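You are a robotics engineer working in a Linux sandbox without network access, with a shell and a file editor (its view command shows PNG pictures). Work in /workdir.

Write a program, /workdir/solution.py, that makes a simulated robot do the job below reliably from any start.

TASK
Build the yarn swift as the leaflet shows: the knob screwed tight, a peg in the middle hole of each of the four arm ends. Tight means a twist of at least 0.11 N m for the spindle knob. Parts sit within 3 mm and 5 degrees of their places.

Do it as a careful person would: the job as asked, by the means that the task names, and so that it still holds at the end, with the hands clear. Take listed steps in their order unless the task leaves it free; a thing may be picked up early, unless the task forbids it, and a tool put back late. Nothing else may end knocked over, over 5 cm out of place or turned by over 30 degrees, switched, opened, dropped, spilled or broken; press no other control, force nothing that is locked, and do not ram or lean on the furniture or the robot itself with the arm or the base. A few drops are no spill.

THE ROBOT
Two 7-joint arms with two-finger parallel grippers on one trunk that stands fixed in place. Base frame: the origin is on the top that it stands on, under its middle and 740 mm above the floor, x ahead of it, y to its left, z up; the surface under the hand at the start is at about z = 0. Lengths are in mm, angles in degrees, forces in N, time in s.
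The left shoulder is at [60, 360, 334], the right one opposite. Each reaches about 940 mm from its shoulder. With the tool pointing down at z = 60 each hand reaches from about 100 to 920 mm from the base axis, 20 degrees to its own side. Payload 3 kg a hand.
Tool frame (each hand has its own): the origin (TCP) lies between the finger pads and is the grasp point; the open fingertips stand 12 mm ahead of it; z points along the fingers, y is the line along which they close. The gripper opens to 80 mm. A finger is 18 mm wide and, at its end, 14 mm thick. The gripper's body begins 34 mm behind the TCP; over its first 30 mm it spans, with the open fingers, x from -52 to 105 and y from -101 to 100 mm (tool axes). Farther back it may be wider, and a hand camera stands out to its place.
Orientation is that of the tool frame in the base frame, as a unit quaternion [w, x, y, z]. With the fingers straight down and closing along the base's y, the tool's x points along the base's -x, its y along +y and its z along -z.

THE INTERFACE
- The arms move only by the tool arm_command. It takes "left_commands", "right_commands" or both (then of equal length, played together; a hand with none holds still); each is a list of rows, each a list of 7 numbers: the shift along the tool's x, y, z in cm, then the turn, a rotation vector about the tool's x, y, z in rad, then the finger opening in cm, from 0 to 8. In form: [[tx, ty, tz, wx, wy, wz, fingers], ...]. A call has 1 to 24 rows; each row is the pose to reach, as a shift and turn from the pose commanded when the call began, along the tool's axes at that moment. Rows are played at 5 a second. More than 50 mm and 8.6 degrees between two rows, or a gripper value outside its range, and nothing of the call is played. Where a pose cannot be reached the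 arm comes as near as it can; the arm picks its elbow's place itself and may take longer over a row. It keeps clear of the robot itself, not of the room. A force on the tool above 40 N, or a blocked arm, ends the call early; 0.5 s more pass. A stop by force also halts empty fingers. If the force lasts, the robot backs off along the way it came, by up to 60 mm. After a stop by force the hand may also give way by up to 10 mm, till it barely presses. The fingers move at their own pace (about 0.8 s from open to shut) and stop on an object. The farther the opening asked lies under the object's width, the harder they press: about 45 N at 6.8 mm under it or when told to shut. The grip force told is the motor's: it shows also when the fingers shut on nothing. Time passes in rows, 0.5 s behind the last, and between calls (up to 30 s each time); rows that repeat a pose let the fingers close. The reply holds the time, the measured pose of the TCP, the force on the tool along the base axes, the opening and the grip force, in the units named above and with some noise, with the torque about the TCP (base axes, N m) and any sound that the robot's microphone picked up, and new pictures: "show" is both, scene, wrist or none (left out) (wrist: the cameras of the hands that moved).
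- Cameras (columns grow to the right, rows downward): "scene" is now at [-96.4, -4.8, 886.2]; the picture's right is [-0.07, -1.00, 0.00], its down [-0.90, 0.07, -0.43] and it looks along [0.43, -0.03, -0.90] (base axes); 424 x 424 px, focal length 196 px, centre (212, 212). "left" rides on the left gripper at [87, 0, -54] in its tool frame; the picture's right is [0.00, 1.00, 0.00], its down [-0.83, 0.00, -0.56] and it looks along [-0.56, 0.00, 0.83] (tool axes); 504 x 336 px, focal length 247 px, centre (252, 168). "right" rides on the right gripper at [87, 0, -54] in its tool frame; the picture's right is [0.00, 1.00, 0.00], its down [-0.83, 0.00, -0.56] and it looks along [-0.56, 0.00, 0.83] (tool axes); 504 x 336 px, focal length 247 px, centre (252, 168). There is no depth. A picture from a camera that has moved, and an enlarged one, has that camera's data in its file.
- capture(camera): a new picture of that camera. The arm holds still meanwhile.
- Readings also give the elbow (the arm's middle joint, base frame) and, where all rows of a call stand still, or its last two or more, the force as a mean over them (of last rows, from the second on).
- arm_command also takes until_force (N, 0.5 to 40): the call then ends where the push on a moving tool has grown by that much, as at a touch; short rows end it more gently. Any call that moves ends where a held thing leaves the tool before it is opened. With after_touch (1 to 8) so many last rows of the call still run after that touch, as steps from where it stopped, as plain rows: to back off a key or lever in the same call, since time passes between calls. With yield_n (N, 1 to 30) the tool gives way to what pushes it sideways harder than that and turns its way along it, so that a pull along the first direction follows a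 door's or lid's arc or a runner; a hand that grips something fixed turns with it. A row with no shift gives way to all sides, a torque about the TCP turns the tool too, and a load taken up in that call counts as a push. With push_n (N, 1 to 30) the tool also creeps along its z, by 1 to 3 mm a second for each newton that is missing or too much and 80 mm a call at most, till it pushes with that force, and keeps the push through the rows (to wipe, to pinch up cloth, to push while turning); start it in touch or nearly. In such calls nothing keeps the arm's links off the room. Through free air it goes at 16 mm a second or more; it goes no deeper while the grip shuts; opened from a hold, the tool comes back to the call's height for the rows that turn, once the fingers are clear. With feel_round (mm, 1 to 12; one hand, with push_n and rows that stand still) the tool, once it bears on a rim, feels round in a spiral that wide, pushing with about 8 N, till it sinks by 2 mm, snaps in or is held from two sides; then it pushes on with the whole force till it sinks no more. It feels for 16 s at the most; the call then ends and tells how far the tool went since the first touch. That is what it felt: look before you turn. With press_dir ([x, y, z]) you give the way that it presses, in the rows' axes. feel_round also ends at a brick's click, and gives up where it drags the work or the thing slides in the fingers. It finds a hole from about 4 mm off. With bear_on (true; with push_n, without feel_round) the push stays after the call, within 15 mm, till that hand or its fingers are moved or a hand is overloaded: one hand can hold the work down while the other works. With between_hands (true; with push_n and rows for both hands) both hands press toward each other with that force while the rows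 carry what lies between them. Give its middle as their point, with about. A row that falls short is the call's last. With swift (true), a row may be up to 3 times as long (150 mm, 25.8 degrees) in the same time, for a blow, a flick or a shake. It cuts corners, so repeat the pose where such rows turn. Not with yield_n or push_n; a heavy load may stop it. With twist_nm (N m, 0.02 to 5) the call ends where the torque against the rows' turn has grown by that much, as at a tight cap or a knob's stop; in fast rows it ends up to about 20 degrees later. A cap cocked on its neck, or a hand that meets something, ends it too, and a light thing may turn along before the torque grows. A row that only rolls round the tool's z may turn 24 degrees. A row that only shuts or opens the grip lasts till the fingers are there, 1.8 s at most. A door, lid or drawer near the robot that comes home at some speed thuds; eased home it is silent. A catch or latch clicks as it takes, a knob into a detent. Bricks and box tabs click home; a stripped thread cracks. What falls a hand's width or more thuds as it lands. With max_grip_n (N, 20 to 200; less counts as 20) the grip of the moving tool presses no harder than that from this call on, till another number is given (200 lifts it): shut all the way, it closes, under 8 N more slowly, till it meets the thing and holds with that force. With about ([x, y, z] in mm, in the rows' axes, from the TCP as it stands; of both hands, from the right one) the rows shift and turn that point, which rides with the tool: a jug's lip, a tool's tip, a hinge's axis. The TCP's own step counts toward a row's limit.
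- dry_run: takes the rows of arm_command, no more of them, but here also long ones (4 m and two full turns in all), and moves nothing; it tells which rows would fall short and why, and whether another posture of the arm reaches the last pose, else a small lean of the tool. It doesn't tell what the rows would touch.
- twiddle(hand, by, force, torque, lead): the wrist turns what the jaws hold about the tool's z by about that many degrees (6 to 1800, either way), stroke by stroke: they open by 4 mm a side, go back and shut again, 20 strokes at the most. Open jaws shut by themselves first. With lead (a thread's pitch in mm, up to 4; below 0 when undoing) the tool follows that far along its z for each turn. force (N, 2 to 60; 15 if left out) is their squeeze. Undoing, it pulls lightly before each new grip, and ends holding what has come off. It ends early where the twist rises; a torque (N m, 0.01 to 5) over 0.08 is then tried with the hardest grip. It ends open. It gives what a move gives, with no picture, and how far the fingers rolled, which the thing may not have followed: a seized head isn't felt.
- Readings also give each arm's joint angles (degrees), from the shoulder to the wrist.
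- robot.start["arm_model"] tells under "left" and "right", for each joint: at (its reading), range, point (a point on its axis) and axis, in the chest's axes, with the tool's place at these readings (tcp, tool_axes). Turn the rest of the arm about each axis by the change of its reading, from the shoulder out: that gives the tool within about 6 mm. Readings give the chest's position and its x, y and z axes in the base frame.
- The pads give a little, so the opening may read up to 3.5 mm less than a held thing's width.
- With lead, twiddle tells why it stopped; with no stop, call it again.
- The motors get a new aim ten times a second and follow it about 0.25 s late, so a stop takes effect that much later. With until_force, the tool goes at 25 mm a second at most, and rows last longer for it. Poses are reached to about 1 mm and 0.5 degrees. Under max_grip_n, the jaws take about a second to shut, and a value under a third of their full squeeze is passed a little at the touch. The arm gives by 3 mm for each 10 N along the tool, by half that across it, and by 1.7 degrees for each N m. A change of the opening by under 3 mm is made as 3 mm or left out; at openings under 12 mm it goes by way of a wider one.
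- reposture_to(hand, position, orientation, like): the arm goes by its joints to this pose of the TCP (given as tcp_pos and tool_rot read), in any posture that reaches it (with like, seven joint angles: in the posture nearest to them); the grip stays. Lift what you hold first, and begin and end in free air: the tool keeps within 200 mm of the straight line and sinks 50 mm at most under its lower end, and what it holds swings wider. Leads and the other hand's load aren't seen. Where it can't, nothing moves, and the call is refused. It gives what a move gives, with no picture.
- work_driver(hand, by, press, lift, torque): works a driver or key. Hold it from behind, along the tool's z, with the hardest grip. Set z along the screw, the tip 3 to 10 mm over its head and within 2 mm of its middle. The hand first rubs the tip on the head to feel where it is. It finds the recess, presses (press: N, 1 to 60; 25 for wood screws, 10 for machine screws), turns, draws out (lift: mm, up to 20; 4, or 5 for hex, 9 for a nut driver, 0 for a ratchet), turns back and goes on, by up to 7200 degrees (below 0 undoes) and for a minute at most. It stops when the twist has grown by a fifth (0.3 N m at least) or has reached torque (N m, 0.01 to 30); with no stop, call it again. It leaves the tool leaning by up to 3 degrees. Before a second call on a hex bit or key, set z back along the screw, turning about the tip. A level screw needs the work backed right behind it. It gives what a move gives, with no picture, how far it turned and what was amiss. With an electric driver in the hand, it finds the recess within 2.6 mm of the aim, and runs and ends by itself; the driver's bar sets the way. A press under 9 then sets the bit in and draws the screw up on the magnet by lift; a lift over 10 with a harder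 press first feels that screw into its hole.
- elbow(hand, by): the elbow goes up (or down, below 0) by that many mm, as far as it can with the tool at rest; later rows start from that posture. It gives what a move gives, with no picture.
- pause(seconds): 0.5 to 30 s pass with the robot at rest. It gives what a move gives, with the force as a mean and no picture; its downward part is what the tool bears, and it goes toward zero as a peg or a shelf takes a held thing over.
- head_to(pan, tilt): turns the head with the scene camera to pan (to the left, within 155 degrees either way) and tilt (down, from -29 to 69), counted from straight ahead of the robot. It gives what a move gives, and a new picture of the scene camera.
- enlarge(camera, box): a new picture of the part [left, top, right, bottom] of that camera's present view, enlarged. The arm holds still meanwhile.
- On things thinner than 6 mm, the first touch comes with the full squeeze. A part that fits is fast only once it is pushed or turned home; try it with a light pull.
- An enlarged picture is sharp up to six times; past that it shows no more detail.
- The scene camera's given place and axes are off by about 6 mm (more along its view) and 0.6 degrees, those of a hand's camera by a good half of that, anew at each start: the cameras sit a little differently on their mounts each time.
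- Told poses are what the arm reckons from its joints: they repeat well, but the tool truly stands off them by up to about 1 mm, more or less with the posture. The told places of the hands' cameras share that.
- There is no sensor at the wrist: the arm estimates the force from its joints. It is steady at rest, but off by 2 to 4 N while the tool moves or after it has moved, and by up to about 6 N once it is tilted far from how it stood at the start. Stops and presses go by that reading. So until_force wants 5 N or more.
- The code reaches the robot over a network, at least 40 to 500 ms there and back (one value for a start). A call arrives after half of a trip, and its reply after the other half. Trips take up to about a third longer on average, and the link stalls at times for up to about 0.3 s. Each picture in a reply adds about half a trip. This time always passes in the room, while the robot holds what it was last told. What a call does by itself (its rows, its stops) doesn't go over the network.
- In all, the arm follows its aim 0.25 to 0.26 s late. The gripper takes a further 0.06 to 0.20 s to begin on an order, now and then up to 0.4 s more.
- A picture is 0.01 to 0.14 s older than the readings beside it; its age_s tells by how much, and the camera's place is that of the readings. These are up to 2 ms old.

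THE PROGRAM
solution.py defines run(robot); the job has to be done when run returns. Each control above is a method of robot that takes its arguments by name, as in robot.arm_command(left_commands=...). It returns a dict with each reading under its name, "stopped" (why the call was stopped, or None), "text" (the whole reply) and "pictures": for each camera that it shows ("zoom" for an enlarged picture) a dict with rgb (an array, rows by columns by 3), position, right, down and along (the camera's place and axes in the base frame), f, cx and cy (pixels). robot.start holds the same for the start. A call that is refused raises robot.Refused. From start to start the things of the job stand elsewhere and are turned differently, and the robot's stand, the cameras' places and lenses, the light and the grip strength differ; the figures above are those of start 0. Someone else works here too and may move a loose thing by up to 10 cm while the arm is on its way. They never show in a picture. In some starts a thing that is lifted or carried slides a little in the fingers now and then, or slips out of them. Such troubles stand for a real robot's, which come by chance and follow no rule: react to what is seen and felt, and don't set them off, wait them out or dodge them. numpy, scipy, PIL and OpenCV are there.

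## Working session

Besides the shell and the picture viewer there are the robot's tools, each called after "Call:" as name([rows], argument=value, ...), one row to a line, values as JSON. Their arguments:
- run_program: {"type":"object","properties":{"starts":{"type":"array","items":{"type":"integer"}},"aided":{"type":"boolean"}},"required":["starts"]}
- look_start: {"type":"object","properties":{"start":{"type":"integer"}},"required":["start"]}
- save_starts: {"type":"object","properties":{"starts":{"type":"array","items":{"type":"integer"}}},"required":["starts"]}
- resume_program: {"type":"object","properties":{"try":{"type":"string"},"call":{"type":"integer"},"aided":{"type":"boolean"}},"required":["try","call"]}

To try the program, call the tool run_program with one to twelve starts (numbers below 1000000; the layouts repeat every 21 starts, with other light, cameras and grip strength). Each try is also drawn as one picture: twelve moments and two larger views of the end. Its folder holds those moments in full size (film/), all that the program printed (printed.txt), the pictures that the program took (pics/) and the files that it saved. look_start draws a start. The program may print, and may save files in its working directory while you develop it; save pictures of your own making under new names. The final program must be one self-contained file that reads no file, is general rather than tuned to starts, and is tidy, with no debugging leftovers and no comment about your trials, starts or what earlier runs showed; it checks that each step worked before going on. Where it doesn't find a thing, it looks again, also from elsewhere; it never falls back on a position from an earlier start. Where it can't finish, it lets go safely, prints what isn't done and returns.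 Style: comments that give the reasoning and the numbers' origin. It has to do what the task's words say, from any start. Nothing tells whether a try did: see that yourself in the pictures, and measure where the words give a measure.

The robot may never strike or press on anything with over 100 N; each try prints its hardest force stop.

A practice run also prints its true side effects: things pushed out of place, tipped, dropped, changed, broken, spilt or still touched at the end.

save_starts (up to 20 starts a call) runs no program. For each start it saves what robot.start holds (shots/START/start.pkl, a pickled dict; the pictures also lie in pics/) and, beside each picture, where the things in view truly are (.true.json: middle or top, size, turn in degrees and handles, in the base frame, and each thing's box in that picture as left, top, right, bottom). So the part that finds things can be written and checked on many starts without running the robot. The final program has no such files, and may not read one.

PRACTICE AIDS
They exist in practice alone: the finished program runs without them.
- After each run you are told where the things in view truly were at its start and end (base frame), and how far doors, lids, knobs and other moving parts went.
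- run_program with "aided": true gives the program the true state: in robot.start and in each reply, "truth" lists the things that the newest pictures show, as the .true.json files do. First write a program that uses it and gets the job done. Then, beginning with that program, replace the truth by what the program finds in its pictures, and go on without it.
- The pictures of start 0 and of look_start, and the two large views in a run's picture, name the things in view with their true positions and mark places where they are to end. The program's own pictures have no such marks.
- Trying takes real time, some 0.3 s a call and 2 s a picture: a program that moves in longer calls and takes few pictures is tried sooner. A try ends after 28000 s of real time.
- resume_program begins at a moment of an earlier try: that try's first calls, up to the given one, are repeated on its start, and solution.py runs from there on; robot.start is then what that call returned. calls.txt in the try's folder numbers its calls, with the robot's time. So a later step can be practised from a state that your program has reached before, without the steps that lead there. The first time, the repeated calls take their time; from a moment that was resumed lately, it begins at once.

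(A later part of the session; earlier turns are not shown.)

```bash
cd /workdir && ls && wc -l src/* && cat src/a_geom.py
```

```text
cal.pkl
dv.py
lib0.py
lib1.py
lib2.py
mont.py
mosaic.py
pics
runs
shots
solution.py
src
start0
t1.py
t10.py
t2.py
t3.py
t4.py
t5.py
t6.py
t7.py
t8.py
t9.py
t_gather.py
t_slip.py
  290 src/a_geom.py
  390 src/b_vision.py
  129 src/c_bench.py
  809 total
"""Build the yarn swift that the leaflet shows.

The leaflet's order: foot with spindle, cross foot, spacer, washer, arm (notch up), arm (notch
down), washer, knob, four pegs in the middle holes; the arms stand at 45 degrees to the feet.

Every part has a small solid model. Its outline is fitted to the pictures: first to the head's
view of the bench, then from close by before a grip, and once more in the fingers before it is
put on. Grips and paths are chosen against a height map of what is on the bench.
Lengths are in mm, angles in degrees, poses are 4 x 4 matrices in the base frame.
"""
import functools
import itertools

import cv2
import numpy as np
from scipy import ndimage
from scipy.spatial.transform import Rotation

X, Y, Z = np.eye(3)


class Trouble(Exception):
    """A step failed in a way that a fresh look and another attempt may mend."""


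# ---------------------------------------------------------------------------------------------
# Poses
# ---------------------------------------------------------------------------------------------

def turn(axis, degrees):
    return cv2.Rodrigues(np.radians(degrees) * np.asarray(axis, float))[0]


def pose_of(position=(0, 0, 0), rotation=np.eye(3)):
    pose = np.eye(4)
    pose[:3, :3], pose[:3, 3] = rotation, position
    return pose


def inverse(pose):
    return pose_of(-pose[:3, :3].T @ pose[:3, 3], pose[:3, :3].T)


def carry(pose, points):
    return np.asarray(points, float) @ pose[:3, :3].T + pose[:3, 3]


def shifted(pose, shift):
    return pose_of(pose[:3, 3] + shift, pose[:3, :3])


def swung(pose, point, degrees):
    """The pose turned about the vertical through a point."""
    spin = turn(Z, degrees)
    return pose_of(point + spin @ (pose[:3, 3] - point), spin @ pose[:3, :3])


def unit(vectors):
    return vectors / np.maximum(np.linalg.norm(vectors, axis=-1, keepdims=True), 1e-9)


def wrap(degrees, period=360):
    return (degrees + period / 2) % period - period / 2


def heading(vector):
    return np.degrees(np.arctan2(vector[1], vector[0]))


def angle_between(a, b):
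    return np.degrees(np.arccos(np.clip(unit(a) @ unit(b), -1, 1)))


def rotation_onto(a, b):
    """The least rotation that lays direction a along direction b."""
    return turn(unit(np.cross(a, b)), angle_between(a, b))


def apart(a, b):
    """Distance between two poses."""
    return np.linalg.norm(a[:3, 3] - b[:3, 3])


def tool_rotation(yaw, pitch=0.0, roll=0.0):
    """Fingers down. At yaw 0 they close along y and the camera is on the robot's side; pitch
    leans the hand away from the camera's side, and at 34 the camera looks straight down."""
    return turn(Z, yaw) @ np.diag([-1.0, 1.0, -1.0]) @ turn(Y, pitch) @ turn(X, roll)


def tool_angles(pose):
    """Yaw, pitch and roll of a tool pose, as tool_rotation takes them."""
    upright = pose[:3, :3] @ np.diag([-1.0, 1.0, -1.0])
    yaw, pitch, roll = Rotation.from_matrix(upright).as_euler("ZYX", degrees=True)
    return np.array([yaw, pitch, -roll])


def steps(low, high, spacing):
    """Middles of equal steps, at most spacing long, from low to high."""
    count = max(1, int(np.ceil(abs(high - low) / spacing)))
    return low + (high - low) * (np.arange(count) + 0.5) / count


# ---------------------------------------------------------------------------------------------
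# Solid models
# ---------------------------------------------------------------------------------------------

class Shape:
    """A rigid thing: convex solids (what it hides), edge samples (its outline in a picture) and
    skin samples (its colour in a picture and the room that it takes)."""

    def __init__(self, name, colour=None):
        self.name, self.colour = name, colour
        self.solids = []                   # rows of outward normal and offset
        self.edges = np.zeros((0, 15))     # point, tangent, both faces' normals, sharp, trust, length
        self.skin = np.zeros((0, 6))       # point, normal

    def add_edges(self, points, tangents, near, far, length, sharp=True):
        columns = [np.broadcast_to(v, points.shape) for v in (points, tangents, near, far)]
        rows = np.hstack(columns + [np.tile([float(sharp), 1.0, length], (len(points), 1))])
        self.edges = np.vstack([self.edges, rows])

    def add_line(self, a, b, near, far, sharp=True):
        length = np.linalg.norm(b - a)
        along = steps(0, length, np.clip(length / 12, 2.0, 6.0))
        self.add_edges(a + np.outer(along, unit(b - a)), unit(b - a), near, far,
                       length / len(along), sharp)

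    def add_skin(self, points, normals):
        rows = np.hstack([points, np.broadcast_to(normals, points.shape)])
        self.skin = np.vstack([self.skin, rows])

    def add_box(self, low, high, spacing=4.0):
        low, high = np.array(low, float), np.array(high, float)
        self.solids.append(np.column_stack([np.vstack([np.eye(3), -np.eye(3)]), [*high, *-low]]))
        ticks = [np.linspace(a, b, int(np.ceil((b - a) / spacing)) + 1) for a, b in zip(low, high)]
        for axis, (sign, end) in itertools.product(range(3), ((-1, low), (1, high))):
            face = ticks[:axis] + [end[axis:axis + 1]] + ticks[axis + 1:]
            self.add_skin(np.stack(np.meshgrid(*face), -1).reshape(-1, 3), sign * np.eye(3)[axis])
        return self

    def add_prism(self, profile, width):
        """The edges of a profile (x, z; counter-clockwise) that is drawn out along y."""
        corners = np.array([(x, 0, z) for x, z in profile], float)
        following = np.roll(corners, -1, axis=0)
        normals = unit(np.cross(following - corners, Y)) * -1
        side = Y * width / 2
        for i, (a, b) in enumerate(zip(corners, following)):
            self.add_line(a - side, a + side, normals[i - 1], normals[i])
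            for sign in (-1, 1):
                self.add_line(a + sign * side, b + sign * side, normals[i], sign * Y)
        return self

    def add_hole(self, x, z, radius, normal):
        out = circle(16)
        self.add_edges([x, 0, z] + radius * out, np.cross(Z, out), normal, normal, radius / 2)
        return self

    def add_round(self, profile, sides=40):
        """A profile (radius, z; from the bottom up) turned about z, with so many sides."""
        corners, flats = circle(sides), circle(sides, 0.5)
        inset = np.cos(np.pi / sides)
        rings = [(0.0, profile[0][1])] + list(profile) + [(0.0, profile[-1][1])]
        below = None
        for (r0, z0), (r1, z1) in zip(rings, rings[1:]):
            normals = unit(flats * (z1 - z0) + Z * (r0 - r1))
            if below is not None:
                for part in steps(0, 1, sides / 40):
                    rim = r0 * (corners + part * (np.roll(corners, -1, axis=0) - corners)) + Z * z0
                    keep = slice(None, None, 2 if r0 < 6 else 1)
                    self.add_edges(rim[keep], np.cross(Z, flats)[keep], below[keep], normals[keep],
                                   2 * np.pi * r0 * keep.step / 40)
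            below = normals
            for part in steps(0, 1, 4 / np.hypot(r1 - r0, z1 - z0)):
                radius = r0 + part * (r1 - r0)
                out = circle(int(1.6 * radius) + 3)
                self.add_skin(radius * out + Z * (z0 + part * (z1 - z0)),
                              unit(out * (z1 - z0) + Z * (r0 - r1)))
            if z1 > z0:
                offsets = normals[:, 2] * z0 + np.hypot(*normals[0, :2]) * r0 * inset
                self.solids.append(np.vstack([np.column_stack([normals, offsets])[::sides // 20 or 1],
                                              [[0, 0, 1, z1], [0, 0, -1, -z0]]]))
                for i, corner in enumerate(corners):
                    self.add_line(r0 * corner + Z * z0, r1 * corner + Z * z1,
                                  normals[i - 1], normals[i], sharp=False)
        return self

    def depth_inside(self, points):
        """How deep points (in this shape's frame) lie in it; negative outside."""
        return np.max([np.min(planes[:, 3] - points @ planes[:, :3].T, axis=1)
                       for planes in self.solids], axis=0)

    def hides(self, points, eye, margin):
        """Which points (in this shape's frame) lie behind it, if it is grown by margin."""
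        hidden = np.zeros(len(points), bool)
        for planes in self.solids:
            outside = points @ planes[:, :3].T - planes[:, 3] - margin
            rate = (eye - points) @ planes[:, :3].T
            crossing = -outside / np.where(np.abs(rate) < 1e-9, 1e-9, rate)
            enters = np.where(rate < -1e-9, crossing, 0).max(axis=1)
            leaves = np.where(rate < -1e-9, 1, crossing).min(axis=1)
            hidden |= np.maximum(enters, 0) < np.minimum(leaves, 1)
        return hidden


def circle(count, phase=0.0):
    angles = 2 * np.pi * (np.arange(count) + phase) / count
    return np.column_stack([np.cos(angles), np.sin(angles), np.zeros(count)])


def notched_bar(name, colour, length, width, height, notch):
    """A bar along x with its half-lap notch on top; the origin is its middle."""
    l, w, h, n = length / 2, width / 2, height / 2, notch / 2
    bar = Shape(name, colour)
    bar.add_box((-l, -w, -h), (-n, w, h)).add_box((n, -w, -h), (l, w, h))
    bar.add_box((-n - 1, -w, -h), (n + 1, w, 0))
    bar.add_prism([(-l, -h), (l, -h), (l, h), (n, h), (n, 0), (-n, 0), (-n, h), (-l, h)], width)
    # The notch's corners are rounded off, so that they show up to a millimetre off.
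    bar.edges[np.abs(np.abs(bar.edges[:, 0]) - n) < 0.01, 13] = 0.15
    # The long edges say nothing about where along its length the bar lies.
    bar.edges[(np.abs(bar.edges[:, 3]) > 0.99) & (np.abs(bar.edges[:, 1]) > w - 0.01), 14] *= 0.3
    return bar


def block(name, colour, length, width, height, spacing):
    l, w, h = length / 2, width / 2, height / 2
    box = Shape(name, colour).add_box((-l, -w, -h), (l, w, h), spacing)
    return box.add_prism([(-l, -h), (l, -h), (l, h), (-l, h)], width)


# The kit's sizes, measured in close pictures and between the fingers.
BASE = notched_bar("foot with spindle", "brown", 260, 34, 22, 35)
BASE.add_round([(4, 0), (4, 99), (3, 100)])
FOOT = notched_bar("cross foot", "brown", 260, 34, 22, 35)
FOOT.add_hole(0, 0, 4.5, Z).add_hole(0, -11, 4.5, -Z)
ARM = notched_bar("arm", "wood", 400, 28, 18, 29)
ARM.add_hole(0, 0, 4.5, Z).add_hole(0, -9, 4.5, -Z)
for _x, _up in itertools.product((-185, -155, -125, 125, 155, 185), (-1, 1)):
    ARM.add_hole(_x, 9 * _up, 4.8, _up * Z)
SPACER = Shape("spacer", "brown").add_round([(16, -20), (16, 20)])
SPACER.add_hole(0, 20, 4.4, Z).add_hole(0, -20, 4.4, -Z)
WASHER = Shape("washer", "white").add_round([(19, -4), (19, 4)])
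WASHER.add_hole(0, 4, 4.4, Z).add_hole(0, -4, 4.4, -Z)
KNOB = Shape("knob", "black").add_round([(17, -1), (17, 10.5)], sides=10)
KNOB.add_round([(9.5, -10.5), (9.5, -1)]).add_hole(0, -10.5, 4, -Z)
PEG = Shape("peg", "teal").add_round([(4.3, -50.5), (4.3, -34.5), (7.5, -34.5), (7.5, 38),
                                      (9.5, 42), (9.5, 46), (5, 50.5)])
BOARD = block("board", "plain", 880, 300, 11, spacing=20)
RACK = block("peg rack", "wood", 226, 30, 20, spacing=4)
LEAFLET = block("leaflet", "plain", 420, 3, 304, spacing=6)      # the panel of its stand
BOARD_TOP = 11.0

# How a thing can lie: its rotation, the height of its middle over the ground, and after how much
# of a turn about the vertical it looks the same (0: always). The usual way comes first.
UPRIGHT, FLIPPED, SIDEWAYS = np.eye(3), turn(X, 180), turn(X, 90)
RESTS = {
    BOARD: [(UPRIGHT, 5.5, 180)],
    RACK: [(UPRIGHT, 10, 180)],
    LEAFLET: [(turn(X, 29.5), 133, 360)],
    BASE: [(UPRIGHT, 11, 180)],
    FOOT: [(FLIPPED, 11, 180), (UPRIGHT, 11, 180), (SIDEWAYS, 17, 360)],
    ARM: [(UPRIGHT, 9, 180), (FLIPPED, 9, 180), (SIDEWAYS, 14, 360)],
    SPACER: [(UPRIGHT, 20, 0), (SIDEWAYS, 16, 180)],
    WASHER: [(UPRIGHT, 4, 0)],
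    KNOB: [(UPRIGHT, 10.5, 36), (FLIPPED, 10.5, 36), (SIDEWAYS, 16.2, 360)],
    PEG: [(UPRIGHT, 54.5, 0), (SIDEWAYS, 8.5, 360)],      # upright, it stands in the rack
}


def finger_boxes(opening):
    """Corners of the boxes that hold the two fingers, in the tool frame."""
    for sign in (-1, 1):
        for x, near, far, back, front in ((9, 0, 14, -6, 12), (10, 4, 21, -20, -6),
                                          (11, 8, 28, -34, -20)):
            low, high = sorted((sign * (opening / 2 + near), sign * (opening / 2 + far)))
            yield (-x, low, back), (x, high, front)


@functools.cache
def hand_points(opening):
    """Points on the hand in its tool frame, from the data sheet and the head's pictures of it."""
    hand = Shape("hand")
    for low, high in finger_boxes(opening):
        hand.add_box(low, high, spacing=5)
    hand.add_box((-27, -103, -50), (27, 103, -34), spacing=7)      # palm
    hand.add_box((-33, -103, -112), (33, 103, -50), spacing=10)
    hand.add_box((-55, -16, -88), (-29, 16, -45), spacing=7)       # plug housing
    hand.add_box((29, -15, -106), (76, 15, -70), spacing=8)        # camera stalk
    hand.add_box((72, -15, -91), (114, 15, -49), spacing=7)        # camera
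    hand.add_box((-55, -55, -260), (55, 55, -112), spacing=25)     # wrist
    return np.unique(hand.skin[:, :3], axis=0)
```

```bash
cd /workdir && cat src/b_vision.py
```

```text
# ---------------------------------------------------------------------------------------------
# Pictures
# ---------------------------------------------------------------------------------------------

def ramp(values, low, high):
    return np.clip((values - low) / (high - low), 0, 1)


class Picture:
    """A picture with its camera, and the maps that the search for parts works on."""

    def __init__(self, shot, correction=np.eye(4), tool=None, opening=0.0):
        self.rgb = np.asarray(shot["rgb"], np.float32)
        self.f, self.centre = shot["f"], np.array([shot["cx"], shot["cy"]]) - 0.5
        axes = np.column_stack([shot["right"], shot["down"], shot["along"]])
        self.told = pose_of(shot["position"], Rotation.from_matrix(axes).as_matrix())
        self.camera = self.told @ correction
        self.smooth = cv2.GaussianBlur(self.rgb, (0, 0), 0.8)
        # Most pixels lie on plain faces, so the median slope is the grain's.
        self.grain = float(np.median(np.linalg.norm(np.diff(self.smooth, axis=1), axis=2))) + 0.3
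        self.maps = {}
        # Pixels that tell nothing about the bench: the frame's border and the hand's own fingers.
        self.open = np.pad(np.ones(np.subtract(self.rgb.shape[:2], 6), np.uint8), 3)
        if tool is not None:
            for low, high in finger_boxes(opening):
                corners = list(itertools.product(*zip(np.subtract(low, 2), np.add(high, 2))))
                pixels = np.rint(self.project(carry(tool, corners))[0]).astype(np.int32)
                cv2.fillConvexPoly(self.open, cv2.convexHull(pixels), 0)

    @property
    def eye(self):
        return self.camera[:3, 3]

    def project(self, points):
        """Pixels and depths of points."""
        local = (points - self.eye) @ self.camera[:3, :3]
        depth = np.maximum(local[..., 2], 1.0)
        return self.centre + self.f * local[..., :2] / depth[..., None], depth

    def back_project(self, pixels, height):
        rays = np.column_stack([(pixels - self.centre) / self.f, np.ones(len(pixels))])
        rays = rays @ self.camera[:3, :3].T
        return self.eye + rays * ((height - self.eye[2]) / np.minimum(rays[:, 2], -1e-3))[:, None]

    def cells(self, pixels):
        """Row and column of pixels; those outside the frame land on its border."""
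        rows, columns = self.open.shape
        return (np.clip(pixels[..., 1] + 0.5, 0, rows - 1).astype(int),
                np.clip(pixels[..., 0] + 0.5, 0, columns - 1).astype(int))

    def shows(self, points):
        return self.open[self.cells(self.project(points)[0])] > 0

    def unhidden(self, points, others):
        """Which points lie behind none of the other things."""
        free = np.ones(len(points), bool)
        for shape, pose in others:
            back = inverse(pose)
            free[free] = ~shape.hides(carry(back, points[free]), carry(back, self.eye), 0.6)
        return free

    def outline(self, shape, pose, others=()):
        """The edge samples of a thing that face the camera: their points, their outward normals
        in the picture, whether they border on the background, and how far to trust them."""
        eye = carry(inverse(pose), self.eye)
        rays = eye - shape.edges[:, :3]
        near = np.einsum("ij,ij->i", rays, shape.edges[:, 6:9]) > 0
        far = np.einsum("ij,ij->i", rays, shape.edges[:, 9:12]) > 0
        seen = (near != far) | (near & (shape.edges[:, 12] > 0))
        seen[seen] = ~shape.hides(shape.edges[seen, :3], eye, -0.35)
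        seen[seen] = self.unhidden(carry(pose, shape.edges[seen, :3]), others)
        edges, border = shape.edges[seen], (near != far)[seen]
        points = carry(pose, edges[:, :3])
        pixels, depth = self.project(points)
        along = self.project(points + 0.1 * edges[:, 3:6] @ pose[:3, :3].T)[0] - pixels
        normals = unit(along[:, ::-1] * [1, -1])
        outward = (edges[:, 6:9] + edges[:, 9:12]) @ pose[:3, :3].T
        flip = np.einsum("ij,ij->i", self.project(points + 0.1 * outward)[0] - pixels, normals) < 0
        normals[flip] *= -1
        extent = np.linalg.norm(along, axis=1) * depth / (0.1 * self.f)
        return points, normals, border, edges[:, 13] * extent, edges[:, 14] * extent

    def faces(self, shape, pose, others=(), count=60):
        """Some points on the faces that a thing turns to the camera."""
        eye = carry(inverse(pose), self.eye)
        facing = np.einsum("ij,ij->i", unit(eye - shape.skin[:, :3]), shape.skin[:, 3:]) > 0.45
        skin = shape.skin[facing]
        skin = skin[np.linspace(0, len(skin) - 1, min(count, len(skin))).astype(int)]
        points = carry(pose, 0.97 * skin[:, :3] - 1.0 * skin[:, 3:])
        return points[self.unhidden(carry(pose, skin[:, :3] + skin[:, 3:]), others)]

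    def edge_offsets(self, pixels, normals, reach):
        """How far along each normal (pixels) the picture has its edge, and how clear that is."""
        offsets = np.arange(-reach - 1.5, reach + 1.51, 0.5)
        line = pixels[:, None] + offsets[:, None] * normals[:, None]
        along = (normals[:, ::-1] * [1, -1])[:, None]
        profile = 0
        for side in (-1.5, 0.0, 1.5):
            spots = (line + side * along).astype(np.float32)
            profile = profile + cv2.remap(self.smooth, spots, None, cv2.INTER_CUBIC,
                                          borderMode=cv2.BORDER_REPLICATE) / 3
        slope = np.linalg.norm(profile[:, 2:] - profile[:, :-2], axis=2)
        left, middle, right = slope[:, :-2], slope[:, 1:-1], slope[:, 2:]
        offsets = offsets[2:-2]
        peaks = np.where((middle > left) & (middle >= right), middle, 0)
        clear = peaks ** 2 / (peaks ** 2 + (3 * self.grain) ** 2)
        best = np.argmax(clear * peaks ** 0.3 * np.exp(-(offsets / reach) ** 2), axis=1)
        at = np.arange(len(pixels)), best
        bend = np.minimum(left[at] - 2 * middle[at] + right[at], -1e-6)
        return offsets[best] + 0.25 * np.clip((left[at] - right[at]) / bend, -1, 1), clear[at]

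    def edge_map(self, blur):
        """Edge direction as a doubled angle; its length is 1 at any clear edge, dim or bright."""
        if "edges" not in self.maps:
            gx, gy = (cv2.Sobel(self.smooth, cv2.CV_32F, *d, scale=0.125) for d in ((1, 0), (0, 1)))
            xx, xy, yy = (cv2.GaussianBlur(v.sum(axis=2), (0, 0), 0.8)
                          for v in (gx * gx, gx * gy, gy * gy))
            floor = (2 * self.grain) ** 2 + (0.04 * self.smooth.mean(axis=2)) ** 2
            self.maps["edges"] = np.dstack([xx - yy, 2 * xy]) / (xx + yy + floor)[..., None]
        if ("edges", blur) not in self.maps:
            # An edge is about four pixels wide; blurring thins it out by this gain.
            gain = max(1.0, np.hypot(blur, 1.6) / 1.8)
            wide = gain * cv2.GaussianBlur(self.maps["edges"], (0, 0), blur)
            self.maps["edges", blur] = wide / np.maximum(1, np.linalg.norm(wide, axis=2))[..., None]
        return self.maps["edges", blur]

    def likeness(self, colour, blur=0.0):
        """How much each pixel looks like a colour of the kit, from 0 to 1."""
        if "colours" not in self.maps:
            self.maps["colours"] = self.colours()
        if (colour, blur) not in self.maps:
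            plain = self.maps["colours"][colour].astype(np.float32)
            self.maps[colour, blur] = cv2.GaussianBlur(plain, (0, 0), blur) if blur else plain
        return self.maps[colour, blur]

    def colours(self):
        """Ratios of the channels hardly change in shadow. Against the grey board, log(R/G) and
        log(G/B) are about 0.35 and 0.2 on the brown wood, 0.24 and 0.37 on the light wood (arms,
        rack and table), -0.6 and 0.1 on the pegs and near zero on the washers and the knob."""
        red, green, blue = np.moveaxis(np.log(cv2.GaussianBlur(self.rgb, (0, 0), 1.0) + 6), 2, 0)
        redness, yellowness = red - green, green - blue
        greyish = (np.hypot(redness, yellowness) < 0.16) & (self.open > 0)
        if greyish.mean() > 0.1:       # take the camera's cast off
            redness = redness - np.median(redness[greyish])
            yellowness = yellowness - np.median(yellowness[greyish])
        plain = ramp(np.hypot(redness - 0.03, yellowness - 0.04), 0.21, 0.13)
        vivid = ramp(redness + yellowness, 0.85, 1.0)
        wood = ramp(yellowness, 0.12, 0.2) * ramp(yellowness - redness, -0.05, 0.0) * (1 - vivid)
        brown = ramp(redness, 0.08, 0.2) * ramp(redness - yellowness, 0.0, 0.05) * (1 - vivid)
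        # Light and dark count against the surroundings, with the table put level with the board.
        level = np.clip((green - 0.38 * wood + 0.4 * brown) * 40, 0, 255).astype(np.uint8)
        small = cv2.resize(level, None, fx=50 / self.f, fy=50 / self.f, interpolation=cv2.INTER_AREA)
        light = green - cv2.resize(cv2.medianBlur(small, 15), level.shape[::-1]) / 40
        return {"wood": wood, "brown": brown, "teal": ramp(-redness, 0.15, 0.35),
                "white": plain * ramp(light, 0.15, 0.35), "black": plain * ramp(-light, 0.05, 0.3),
                "plain": plain, "vivid": vivid}


# ---------------------------------------------------------------------------------------------
# Fitting a model to pictures
# ---------------------------------------------------------------------------------------------

def edge_equations(picture, shape, pose, others, reach):
    """Per edge sample: its point, how its pixel moves along the normal per mm of the point, how
    far the picture's edge is off, and a weight."""
    points, normals, _, trust, _ = picture.outline(shape, pose, others)
    shown = picture.shows(points)
    points, normals, trust = points[shown], normals[shown], trust[shown]
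    if not len(points):
        return points, points, np.zeros(0), np.zeros(0)
    pixels, depth = picture.project(points)
    offsets, clear = picture.edge_offsets(pixels, normals, reach)
    lean = np.einsum("ij,ij->i", normals, pixels - picture.centre)
    rates = np.column_stack([picture.f * normals, -lean]) / depth[:, None] @ picture.camera[:3, :3].T
    return points, rates, offsets, clear * trust


def solve(jacobian, offsets, clear, reach, spread, drift):
    """One robust least-squares step. spread is each unknown's prior deviation and drift how far it
    has already left its prior. Errors along an edge go together, so all samples count as about
    40 separate ones of half a pixel."""
    prior = 1 / np.maximum(spread, 1e-5) ** 2
    step = np.zeros(len(spread))
    for scale in (0.6, 0.4, 0.3, 0.3):
        misfit = (offsets - jacobian @ step) / (scale * reach)
        weights = clear / (1 + misfit ** 2) ** 2 * min(1, 40 / max(clear.sum(), 1)) / 0.25
        weighted = jacobian.T * weights
        step = np.linalg.solve(weighted @ jacobian + np.diag(prior), weighted @ offsets - prior * drift)
    return step


def nudged(pose, step, axes=np.eye(3)):
    return pose_of(pose[:3, 3] + axes @ step[:3], cv2.Rodrigues(axes @ step[3:6])[0] @ pose[:3, :3])


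def deviations(shift, tilt):
    return np.concatenate([np.broadcast_to(shift, 3), np.radians(np.broadcast_to(tilt, 3))])


def refine(pictures, shape, pose, spread, others=(), axes=np.eye(3), reaches=(5, 3, 2, 2)):
    """Pull a nearly right pose onto the pictures' edges. spread is along and about the axes."""
    drift = np.zeros(6)
    for reach in reaches:
        parts = [edge_equations(picture, shape, pose, others, reach) for picture in pictures]
        points, rates, offsets, clear = (np.concatenate(column) for column in zip(*parts))
        jacobian = np.hstack([rates @ axes, np.cross(points - pose[:3, 3], rates) @ axes])
        step = solve(jacobian, offsets, clear, reach, spread, drift)
        pose, drift = nudged(pose, step, axes), drift + step
    return pose


def calibrate(pictures, shape, poses):
    """How a hand camera truly sits on its mount, from views of one thing at rest; poses are that
    thing's poses as each view has it. Returns the correction and the thing's pose."""
    # The data sheet gives 3 to 4 mm and 0.35 degrees for the mount; these priors are twice that.
    spread = np.concatenate([deviations((30, 30, 2), (0.3, 0.3, 5)), deviations(7, 0.7)])
    pose, correction, drift = poses[0], np.eye(4), np.zeros(12)
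    for round_, reach in enumerate((20, 6, 3, 2, 2, 2)):
        columns = []
        for picture, own in zip(pictures, poses):
            if round_:
                points, rates, offsets, clear = edge_equations(picture, shape, pose, (), reach)
            else:
                # The first step goes by the separate fits, since the views are still far apart.
                seen, rates, offsets, clear = edge_equations(picture, shape, own, (), 2)
                points = carry(pose @ inverse(own), seen)
                offsets = offsets + np.einsum("ij,ij->i", rates, seen - points)
            axes = picture.camera[:3, :3]
            jacobian = np.hstack([rates, np.cross(points - pose[:3, 3], rates), -rates @ axes,
                                  -np.cross(points - picture.eye, rates) @ axes])
            columns.append((jacobian, offsets, clear))
        jacobian, offsets, clear = (np.concatenate(column) for column in zip(*columns))
        step = solve(jacobian, offsets, clear, reach, spread * np.sqrt(len(pictures)), drift)
        pose, drift = nudged(pose, step[:6]), drift + step
        correction = correction @ nudged(np.eye(4), step[6:])
        for picture in pictures:
            picture.camera = picture.told @ correction
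    return correction, pose


def match(picture, shape, rotation, spots, slack, others=(), count=110, by_colour=True):
    """How well the thing would fit the picture at each of the spots, from 0 to 1, if it may be
    off by about slack mm. The spots must be close enough together to share one outline."""
    middle = spots.mean(axis=0)
    pose = pose_of(middle, rotation)
    points, normals, border, _, _ = picture.outline(shape, pose, others)
    if len(points) < 8:
        return np.zeros(len(spots))
    some = np.linspace(0, len(points) - 1, min(count, len(points))).astype(int)
    points, normals, border = points[some], normals[some], border[some]
    scale = picture.f / picture.project(middle)[1]
    blur = round(2 ** (np.rint(2 * np.log2(np.clip(slack * scale, 0.5, 16))) / 2), 2)
    moves = (spots - middle)[:, None]

    def mean_of(values, cells):
        # What is out of sight counts as half right, so that a thing in full view comes first.
        shown = picture.open[cells]
        total = np.sum(values * shown, axis=1)
        return total / np.maximum(shown.sum(axis=1), 0.35 * max(shown.shape[1], 1))

    pixels = picture.project(points + moves)[0]
    cells = picture.cells(pixels)
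    doubled = np.column_stack([normals[:, 0] ** 2 - normals[:, 1] ** 2, 2 * normals.prod(axis=1)])
    edges = mean_of(np.einsum("nij,ij->ni", picture.edge_map(blur)[cells], doubled), cells)
    if not by_colour:
        return edges
    likeness = picture.likeness(shape.colour, blur / 2)
    cells = picture.cells(picture.project(picture.faces(shape, pose, others) + moves)[0])
    inside = mean_of(likeness[cells], cells)
    cells = picture.cells(pixels[:, border] + normals[border] * (3 * scale + blur + 1))
    outside = mean_of(likeness[cells], cells)
    return np.minimum(1, 1.4 * inside) * (0.7 * edges + 0.3 * np.maximum(inside - outside, 0))


def hits(picture, shape, pose, others=()):
    """For each visible edge sample, whether it lies on a clear edge (0 to 1), and its weight."""
    points, normals, _, _, weight = picture.outline(shape, pose, others)
    shown = picture.shows(points)
    if shown.sum() < 12:
        return np.zeros(0), np.zeros(0)
    pixels, depth = picture.project(points[shown])
    offsets, clear = picture.edge_offsets(pixels, normals[shown], 3)
    return clear * np.exp(-(offsets / (1.2 + 0.25 * picture.f / depth)) ** 4), weight[shown]


def support(pictures, shape, pose, others=()):
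    """The share of a thing's visible outline that lies on clear edges. The worst picture counts,
    so that a thing which moved between the pictures has little."""
    tallies = [hits(picture, shape, pose, others) for picture in pictures]
    return min((np.average(hit, weights=weight) for hit, weight in tallies if len(hit)), default=0.0)


def likeliest(pictures, shape, poses, others=()):
    """Of several poses of one thing, the one with most edges found less edges missing."""
    def evidence(pose):
        return sum((hit - 0.5) @ weight for hit, weight in
                   (hits(picture, shape, pose, others) for picture in pictures))
    return max(poses, key=evidence)


def colour_share(pictures, shape, pose, others=()):
    """How much of a thing's visible faces has its colour."""
    values = []
    for picture in pictures:
        cells = picture.cells(picture.project(picture.faces(shape, pose, others))[0])
        values.extend(picture.likeness(shape.colour)[cells][picture.open[cells] > 0])
    return np.mean(values) if values else 0.0


def quality(pictures, shape, pose, others=()):
    """From 0 to 1: a thing that truly is there gets 0.7 or more, a wrong guess under 0.5."""
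    colour = min(1.0, (3.0 if shape is KNOB else 1.6) * colour_share(pictures, shape, pose, others))
    return support(pictures, shape, pose, others) * colour


def grid(*axes):
    return np.stack(np.meshgrid(*axes, indexing="ij"), -1).reshape(-1, len(axes))


def span(half, spacing):
    count = int(round(half / spacing))
    return spacing * np.arange(-count, count + 1)


def yaw_step(shape, rotation, slack):
    """The turn about the vertical that moves a thing's ends by twice the slack."""
    radius = np.hypot(*(shape.skin[:, :3] @ rotation.T)[:, :2].T).max()
    return np.degrees(2 * slack / radius)


def home_in(pictures, shape, pose, within, slack, others=(), turning=1.0, height=1.0):
    """Fit a thing that lies flat within some mm of a pose, first on a grid and then by its edges.
    turning scales the search in yaw; height is the doubt about its height."""
    spots = pose[:3, 3] + grid(span(within, 1.4 * slack), span(within, 1.4 * slack), [0])
    step = min(yaw_step(shape, pose[:3, :3], slack), 9)
    rotations = [turn(Z, yaw) @ pose[:3, :3]
                 for yaw in span(min(turning * yaw_step(shape, pose[:3, :3], within) / 2, 18), step)]
    spread = deviations((8, 8, height), (0.3 * height, 0.3 * height, 5 if turning else 0))
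    return best_fit(pictures, shape, rotations, spots, slack, spread, others)


def best_fit(pictures, shape, rotations, spots, slack, spread, others=(), axes=np.eye(3)):
    """Try a thing at the spots in each rotation, pull the three best onto the edges (a shadow or
    a second edge may match nearly as well as the thing itself) and take the likeliest."""
    found = []
    for rotation in rotations:
        scores = sum(match(p, shape, rotation, spots, slack, others, by_colour=False) for p in pictures)
        found += [(scores[i], pose_of(spots[i], rotation)) for i in np.argsort(-scores)[:15]]
    reach = np.clip(2 * slack * pictures[0].f / pictures[0].project(spots[0])[1], 4, 12)
    poses = [refine(pictures, shape, pose, spread, others, axes, (reach, 0.6 * reach, 2, 2))
             for pose in spaced_out(found, 2.5 * slack, 3)]
    return likeliest(pictures, shape, poses, others)


def spaced_out(found, distance, count):
    """The best of some scored poses, none closer than distance to a better one."""
    kept = []
    for _, pose in sorted(found, key=first, reverse=True):
        if len(kept) < count and all(apart(pose, other) > distance for other in kept):
            kept.append(pose)
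    return kept


def first(pair):
    return pair[0]


def candidates(picture, shape, rest, places, slack):
    """The likeliest poses, best first, of a thing that lies in one way on one of the places
    (points on the ground, 2 * slack apart)."""
    rotation, height, period = rest
    spots = places + Z * height
    pixels, depth = picture.project(spots)
    cells = picture.cells(pixels)
    blur = float(np.ceil(6 * picture.f / np.median(depth)))
    likely = (picture.open[cells] > 0) & (picture.likeness(shape.colour, blur)[cells] > 0.25)
    if shape.colour == "wood":      # the table has this colour too, but no edges
        busy = cv2.GaussianBlur(np.linalg.norm(picture.edge_map(1.0), axis=2), (0, 0), 2 * blur)
        likely &= busy[cells] > 0.12
    spots = spots[likely]
    yaws = steps(0, period, min(yaw_step(shape, rotation, slack), 18)) if period else [0]
    patches = np.floor(spots[:, :2] / (0.3 * np.median(depth))) @ [1, 1000]
    found = []
    for patch, yaw in itertools.product(np.unique(patches), yaws):
        group, turned = spots[patches == patch], turn(Z, yaw) @ rotation
        scores = match(picture, shape, turned, group, slack, count=70)
        found += [(scores[i], pose_of(group[i], turned)) for i in np.argsort(-scores)[:12]]
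    return spaced_out([pair for pair in found if pair[0] > 0.12], 4 * slack, 12)
```

```bash
cd /workdir && cat src/c_bench.py && cat dv.py && cat t7.py && cat t9.py && cat t2.py
```

```text
# ---------------------------------------------------------------------------------------------
# What is on the bench
# ---------------------------------------------------------------------------------------------

BENCH_X, BENCH_Y = (130, 750), (-720, 720)      # as much of the table as the hands can work on
FOUND = 0.6                                     # the least quality that counts as a sighting


class Thing:
    def __init__(self, shape, pose):
        self.shape, self.pose = shape, pose
        self.mounted = False

    def __iter__(self):
        return iter((self.shape, self.pose))

    @property
    def position(self):
        return self.pose[:3, 3]


class Bench:
    """The things as they were last seen."""

    def __init__(self):
        self.board = None
        self.things = []
        self.clutter = np.zeros((0, 3))      # the top of whatever else lies there

    def loose(self, shape):
        return [thing for thing in self.things if thing.shape is shape and not thing.mounted]

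    def besides(self, *these):
        return [thing for thing in self.things if thing not in these]

    def on_board(self, points, margin=0.0):
        """Which points are over the board, by at least margin from its edge."""
        if self.board is None:
            return np.zeros(len(points), bool)
        return np.all(np.abs(carry(inverse(self.board), points)[:, :2]) < np.array([440, 150]) - margin, axis=1)

    def ground(self, points):
        return BOARD_TOP * self.on_board(points)

    def places(self, spacing, around=None, within=0.0):
        """Points on the ground: all over the bench, or within some mm of a point."""
        points = grid(np.arange(*BENCH_X, spacing), np.arange(*BENCH_Y, spacing), [0.0])
        if around is not None:
            points = points[np.hypot(*(points - around)[:, :2].T) < within]
        return points + np.outer(self.ground(points), Z)

    def is_free(self, shape, pose, others):
        """Two things can't be in one place."""
        core = carry(pose, 0.8 * shape.skin[::3, :3])
        for other, where in others:
            if np.mean(other.depth_inside(carry(inverse(where), core)) > -2) > 0.3:
                return False
        return True

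    def lie(self, pictures, shape, pose, others, within, height):
        """Fit a thing near a pose. A bar's outline is much the same on any of its faces, so each
        is tried, and an arm's holes also match when it is one hole off."""
        poses = [home_in(pictures, shape, pose, within, max(1.5, within / 6), others,
                         0 if is_round(shape, pose) else 1, height)]
        if shape is ARM:
            poses += [home_in(pictures, shape, shifted(poses[0], off * poses[0][:3, 0]), 3, 1.5,
                              others, 0.5, height) for off in (-60, -30, 30, 60)]
        if shape in (FOOT, ARM):
            best = likeliest(pictures, shape, poses, others)
            middle, yaw = best[:3, 3], heading(best[:3, 0])
            floor = middle[2] - np.abs(best[2, 1:3]) @ shape.skin[:, 1:3].max(axis=0)
            for rotation, over, period in RESTS[shape]:
                for extra in range(0, period, 180):
                    guess = pose_of([*middle[:2], floor + over], turn(Z, yaw + extra) @ rotation)
                    poses.append(home_in(pictures, shape, guess, 4, 1.5, others, 0.5, height))
        return likeliest(pictures, shape, poses, others)

    def lean(self, pictures, shape, pose, others):
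        """Fit a thing that may be propped up on the board's edge or on another thing."""
        if shape in (FOOT, ARM, PEG):
            along = pose[:3, 2 if shape is PEG else 0]
            tilts = [turn(unit(np.cross(along, Z)), a) for a in (-18, -11, -5, 5, 11, 18)]
            tilts += [turn(along, a) for a in (-25, 25)]
        else:
            tilts = [turn(axis, a) for axis in circle(8) for a in (18, 36)]
        fits = []
        for tilt, lift in [(tilt, 0) for tilt in tilts] + [(np.eye(3), 10), (np.eye(3), 21)]:
            guess = pose_of(pose[:3, 3], tilt @ pose[:3, :3])
            points = carry(guess, shape.skin[:, :3])
            lowest = points[points[:, 2].argmin()][None]
            guess = shifted(guess, Z * (self.ground(lowest)[0] + lift - lowest[0, 2]))
            spots = guess[:3, 3] + grid(span(12, 3), span(12, 3), [0])
            scores = sum(match(p, shape, guess[:3, :3], spots, 2, others) for p in pictures)
            fits.append((scores.max(), pose_of(spots[scores.argmax()], guess[:3, :3])))
        poses = [refine(pictures, shape, guess, deviations((8, 8, 4), 12), others,
                        reaches=(8, 5, 4, 3, 2, 2))
                 for _, guess in sorted(fits, key=first, reverse=True)[:4]]
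        return likeliest(pictures, shape, poses, others)

    def search(self, picture, shape, count, others, around=None, within=0.0, height=1.0):
        """Up to count poses of things of a shape in a picture, each with its quality."""
        slack = 8.0 if shape in (BOARD, LEAFLET) else 3.5
        places, found, doubtful = self.places(2 * slack, around, within), [], []

        def known():
            return list(others) + [(shape, pose) for _, pose in found]

        def offer(pose):
            score = quality([picture], shape, pose, known())
            if score > FOUND and self.is_free(shape, pose, known()):
                found.append((score, pose))
            else:
                doubtful.append((score, pose))

        for rest in RESTS[shape][:1 if shape in (FOOT, ARM) else None]:
            for pose in candidates(picture, shape, rest, places, slack)[:count + 4]:
                if sum(score > 0.75 for score, _ in found) < count and self.is_free(shape, pose, known()):
                    offer(self.lie([picture], shape, pose, known(), 2.5 * slack, height))
        for score, pose in sorted(doubtful, key=first, reverse=True)[:3]:
            if len(found) < count and score > 0.25 and self.is_free(shape, pose, known()):
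                offer(self.lean([picture], shape, pose, known()))
        return sorted(found, key=first, reverse=True)[:count]


def is_round(shape, pose):
    """Whether a thing looks the same however it is turned about the vertical."""
    return shape in (SPACER, WASHER, PEG) and abs(pose[2, 2]) > 0.9
import pickle,sys,time,os
import numpy as np
src=''.join(open('/workdir/src/'+f).read() for f in sorted(os.listdir('/workdir/src')) if f.endswith('.py'))
open('/tmp/allsrc.py','w').write(src)
exec(compile(src,'/tmp/allsrc.py','exec'))
from PIL import Image
np.set_printoptions(precision=2,suppress=True,linewidth=200)
def load(s): return pickle.load(open(f'/workdir/runs/018_start{s}/data.pkl','rb'))
def toolpose(d):
    q=d['rot']; return pose_of(d['tcp'],Rotation.from_quat([q[1],q[2],q[3],q[0]]).as_matrix())
def handpic(d,corr=np.eye(4)): return Picture(d['pic'],corr,toolpose(d),d['g'])
def draw(p,items,sc=2,others=()):
    im=cv2.resize(np.clip(p.rgb,0,255).astype(np.uint8),None,fx=sc,fy=sc,interpolation=cv2.INTER_CUBIC)
    for k,(shape,pose) in enumerate(items):
        pts,n,b,_,_=p.outline(shape,pose,others); m=p.shows(pts); pts,b=pts[m],b[m]
        for u,bb in zip(p.project(pts)[0],b):
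            cv2.circle(im,tuple(int(round(v)) for v in ((u+.5)*sc-.5)*16),12,(0,255,0) if bb else (255,0,255),-1,cv2.LINE_AA,4)
    return im
def sheet(ims,cols,out='/tmp/a.png'):
    h=max(i.shape[0] for i in ims); w=max(i.shape[1] for i in ims)
    M=np.zeros((h*((len(ims)+cols-1)//cols),w*cols,3),np.uint8)
    for k,i in enumerate(ims): M[k//cols*h:k//cols*h+i.shape[0],k%cols*w:k%cols*w+i.shape[1]]=i
    Image.fromarray(M).save(out)
def desc(p): return f"{p[:3,3]} yaw {heading(p[:3,0]):.2f} tilt {angle_between(p[:3,2],Z):.2f}"
Y0={1:-70,8:30,26:-20,27:-20,49:-20,23:-20}
SH={'cross foot':FOOT,'swift arm':ARM,'nylon washer':WASHER,'swift spacer':SPACER,'spindle knob':KNOB,'yarn peg':PEG,'swift foot with spindle':BASE,'grey project board':BOARD}
def tpose(t):
    c=np.array(t['centre'],float); S=SH[t['name']]
    if S is BASE: c[2]=22
    if S is BOARD: c[2]=5.5
    if S is PEG: c[2]=65.5
    if S is KNOB: c[2]-=0.5
    up=(t['tilt']>90)
    return pose_of(c,turn(Z,t['yaw'])@turn(X,180 if up else 0))
import json
def truths(s):
    L=json.load(open(f'/workdir/shots/{s%21}/pics/000_scene.true.json'))['things']
    return [(SH[t['name']],tpose(t)) for t in L if t['name'] in SH]
def stitched(D,cast=(0,0)):
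    ts=[d['pic'] for d in D if d['lab']=='tile']; f=min(t['f'] for t in ts)
    lo=np.min([-np.array([t['cx'],t['cy']])*f/t['f'] for t in ts],0); hi=np.max([(424-np.array([t['cx'],t['cy']]))*f/t['f'] for t in ts],0)
    size=tuple(int(v) for v in hi-lo); im=np.zeros((size[1],size[0],3),np.uint8)
    for t in ts:
        k=f/t['f']; o=-lo-k*np.array([t['cx'],t['cy']])+.5*k-.5
        cv2.warpAffine(t['rgb'],np.array([[k,0,o[0]],[0,k,o[1]]]),size,im,cv2.INTER_LINEAR,cv2.BORDER_TRANSPARENT)
    return Picture(dict(ts[0],rgb=im,f=f,cx=-lo[0],cy=-lo[1]))
def filepic(path,corr=np.eye(4)):
    j=json.load(open(path+'.json')); j['rgb']=np.array(Image.open(path+'.png').convert('RGB')); return Picture(j,corr)
from dv import *
import builtins
for s in Y0:
    D=load(s); p=stitched(D); W=truths(s); b=Bench(); t0=time.time(); out=[]
    for shape,n in ((BOARD,1),(LEAFLET,1),(BASE,1),(FOOT,1),(ARM,2),(PEG,4),(RACK,1),(SPACER,1),(WASHER,2),(KNOB,1)):
        t=time.time(); F=b.search(p,shape,n,b.things,*((np.mean([t.position for t in b.loose(PEG)],0),120) if shape is RACK else ()),height=4)
        for q,T in F:
            if shape is BOARD: b.board=T
            else: b.things.append(Thing(shape,T))
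            c=[w[1] for w in W if w[0] is shape]; e=min(c,key=lambda w:apart(w,T)) if c else T
            out.append(f"{shape.name[:5]} {q:.2f} {apart(e,T):.0f}mm {angle_between(e[:3,2],T[:3,2]):.0f}")
        out.append(f"[{len(F)}/{n} {time.time()-t:.1f}s]")
    print(s,' '.join(out))
from dv import *
CAL=pickle.load(open('cal.pkl','rb'))
for s in Y0:
    D=load(s); W=truths(s); b=Bench(); b.board=[w for w in W if w[0] is BOARD][0][1]; out=[]
    for d in D:
        if not d['lab'].startswith('hover') or 'pegs' in d['lab']: continue
        S=SH[d['lab'][6:]]; p=handpic(d,CAL[s,d['h']]); c=p.back_project(p.centre[None],15)[0]
        T=min([w[1] for w in W if w[0] is S],key=lambda w:np.linalg.norm(w[:3,3]-c)); O=[w for w in W if w[1] is not T and w[0] is not BOARD]
        t=time.time(); F=b.search(p,S,1,O,c,130)
        out.append(f"{S.name[:5]} "+(f"{F[0][0]:.2f} {(F[0][1][:3,3]-T[:3,3]).round(1)} {angle_between(F[0][1][:3,2],T[:3,2]):.0f}" if F else 'NONE')+f" {time.time()-t:.1f}s")
    print(s,' | '.join(out))
from dv import *
CAL={}
SH={'cross foot':FOOT,'swift arm':ARM,'nylon washer':WASHER,'swift spacer':SPACER,'spindle knob':KNOB}
def tpose(t): return pose_of(t['centre'],turn(Z,t['yaw'])@turn(X,180 if t['tilt']>90 else 0))
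for s in (1,8,26,27,49,23):
    D=load(s); y0=Y0[s]
    for h in ('right','left'):
        for sel in ([0,1,2,3,4,5,6],[0,1,4,5],[1,2,5,4]):
            ds=[d for d in D if d['lab']=='cal' and d['h']==h]; ps=[handpic(ds[i]) for i in sel]
            T=pose_of((515,y0,22),turn(Z,90))
            own=[refine([p],BASE,T,deviations(10,3),reaches=(12,8,5,3,2,2)) for p in ps]
            C,P=calibrate(ps,BASE,own)
            if len(sel)==7: CAL[s,h]=C
            res=[]
            for d in ds:
                p=handpic(d,C); res.append(refine([p],BASE,P,deviations((5,5,1),(.1,.1,2)))[:3,3]-P[:3,3])
            print(s,h,len(sel),C[:3,3],np.degrees(cv2.Rodrigues(C[:3,:3])[0].ravel()),'|',P[:3,3]-T[:3,3],f'{angle_between(P[:3,2],Z):.2f}','max res',np.abs(res).max(0))
pickle.dump(CAL,open('cal.pkl','wb'))
```

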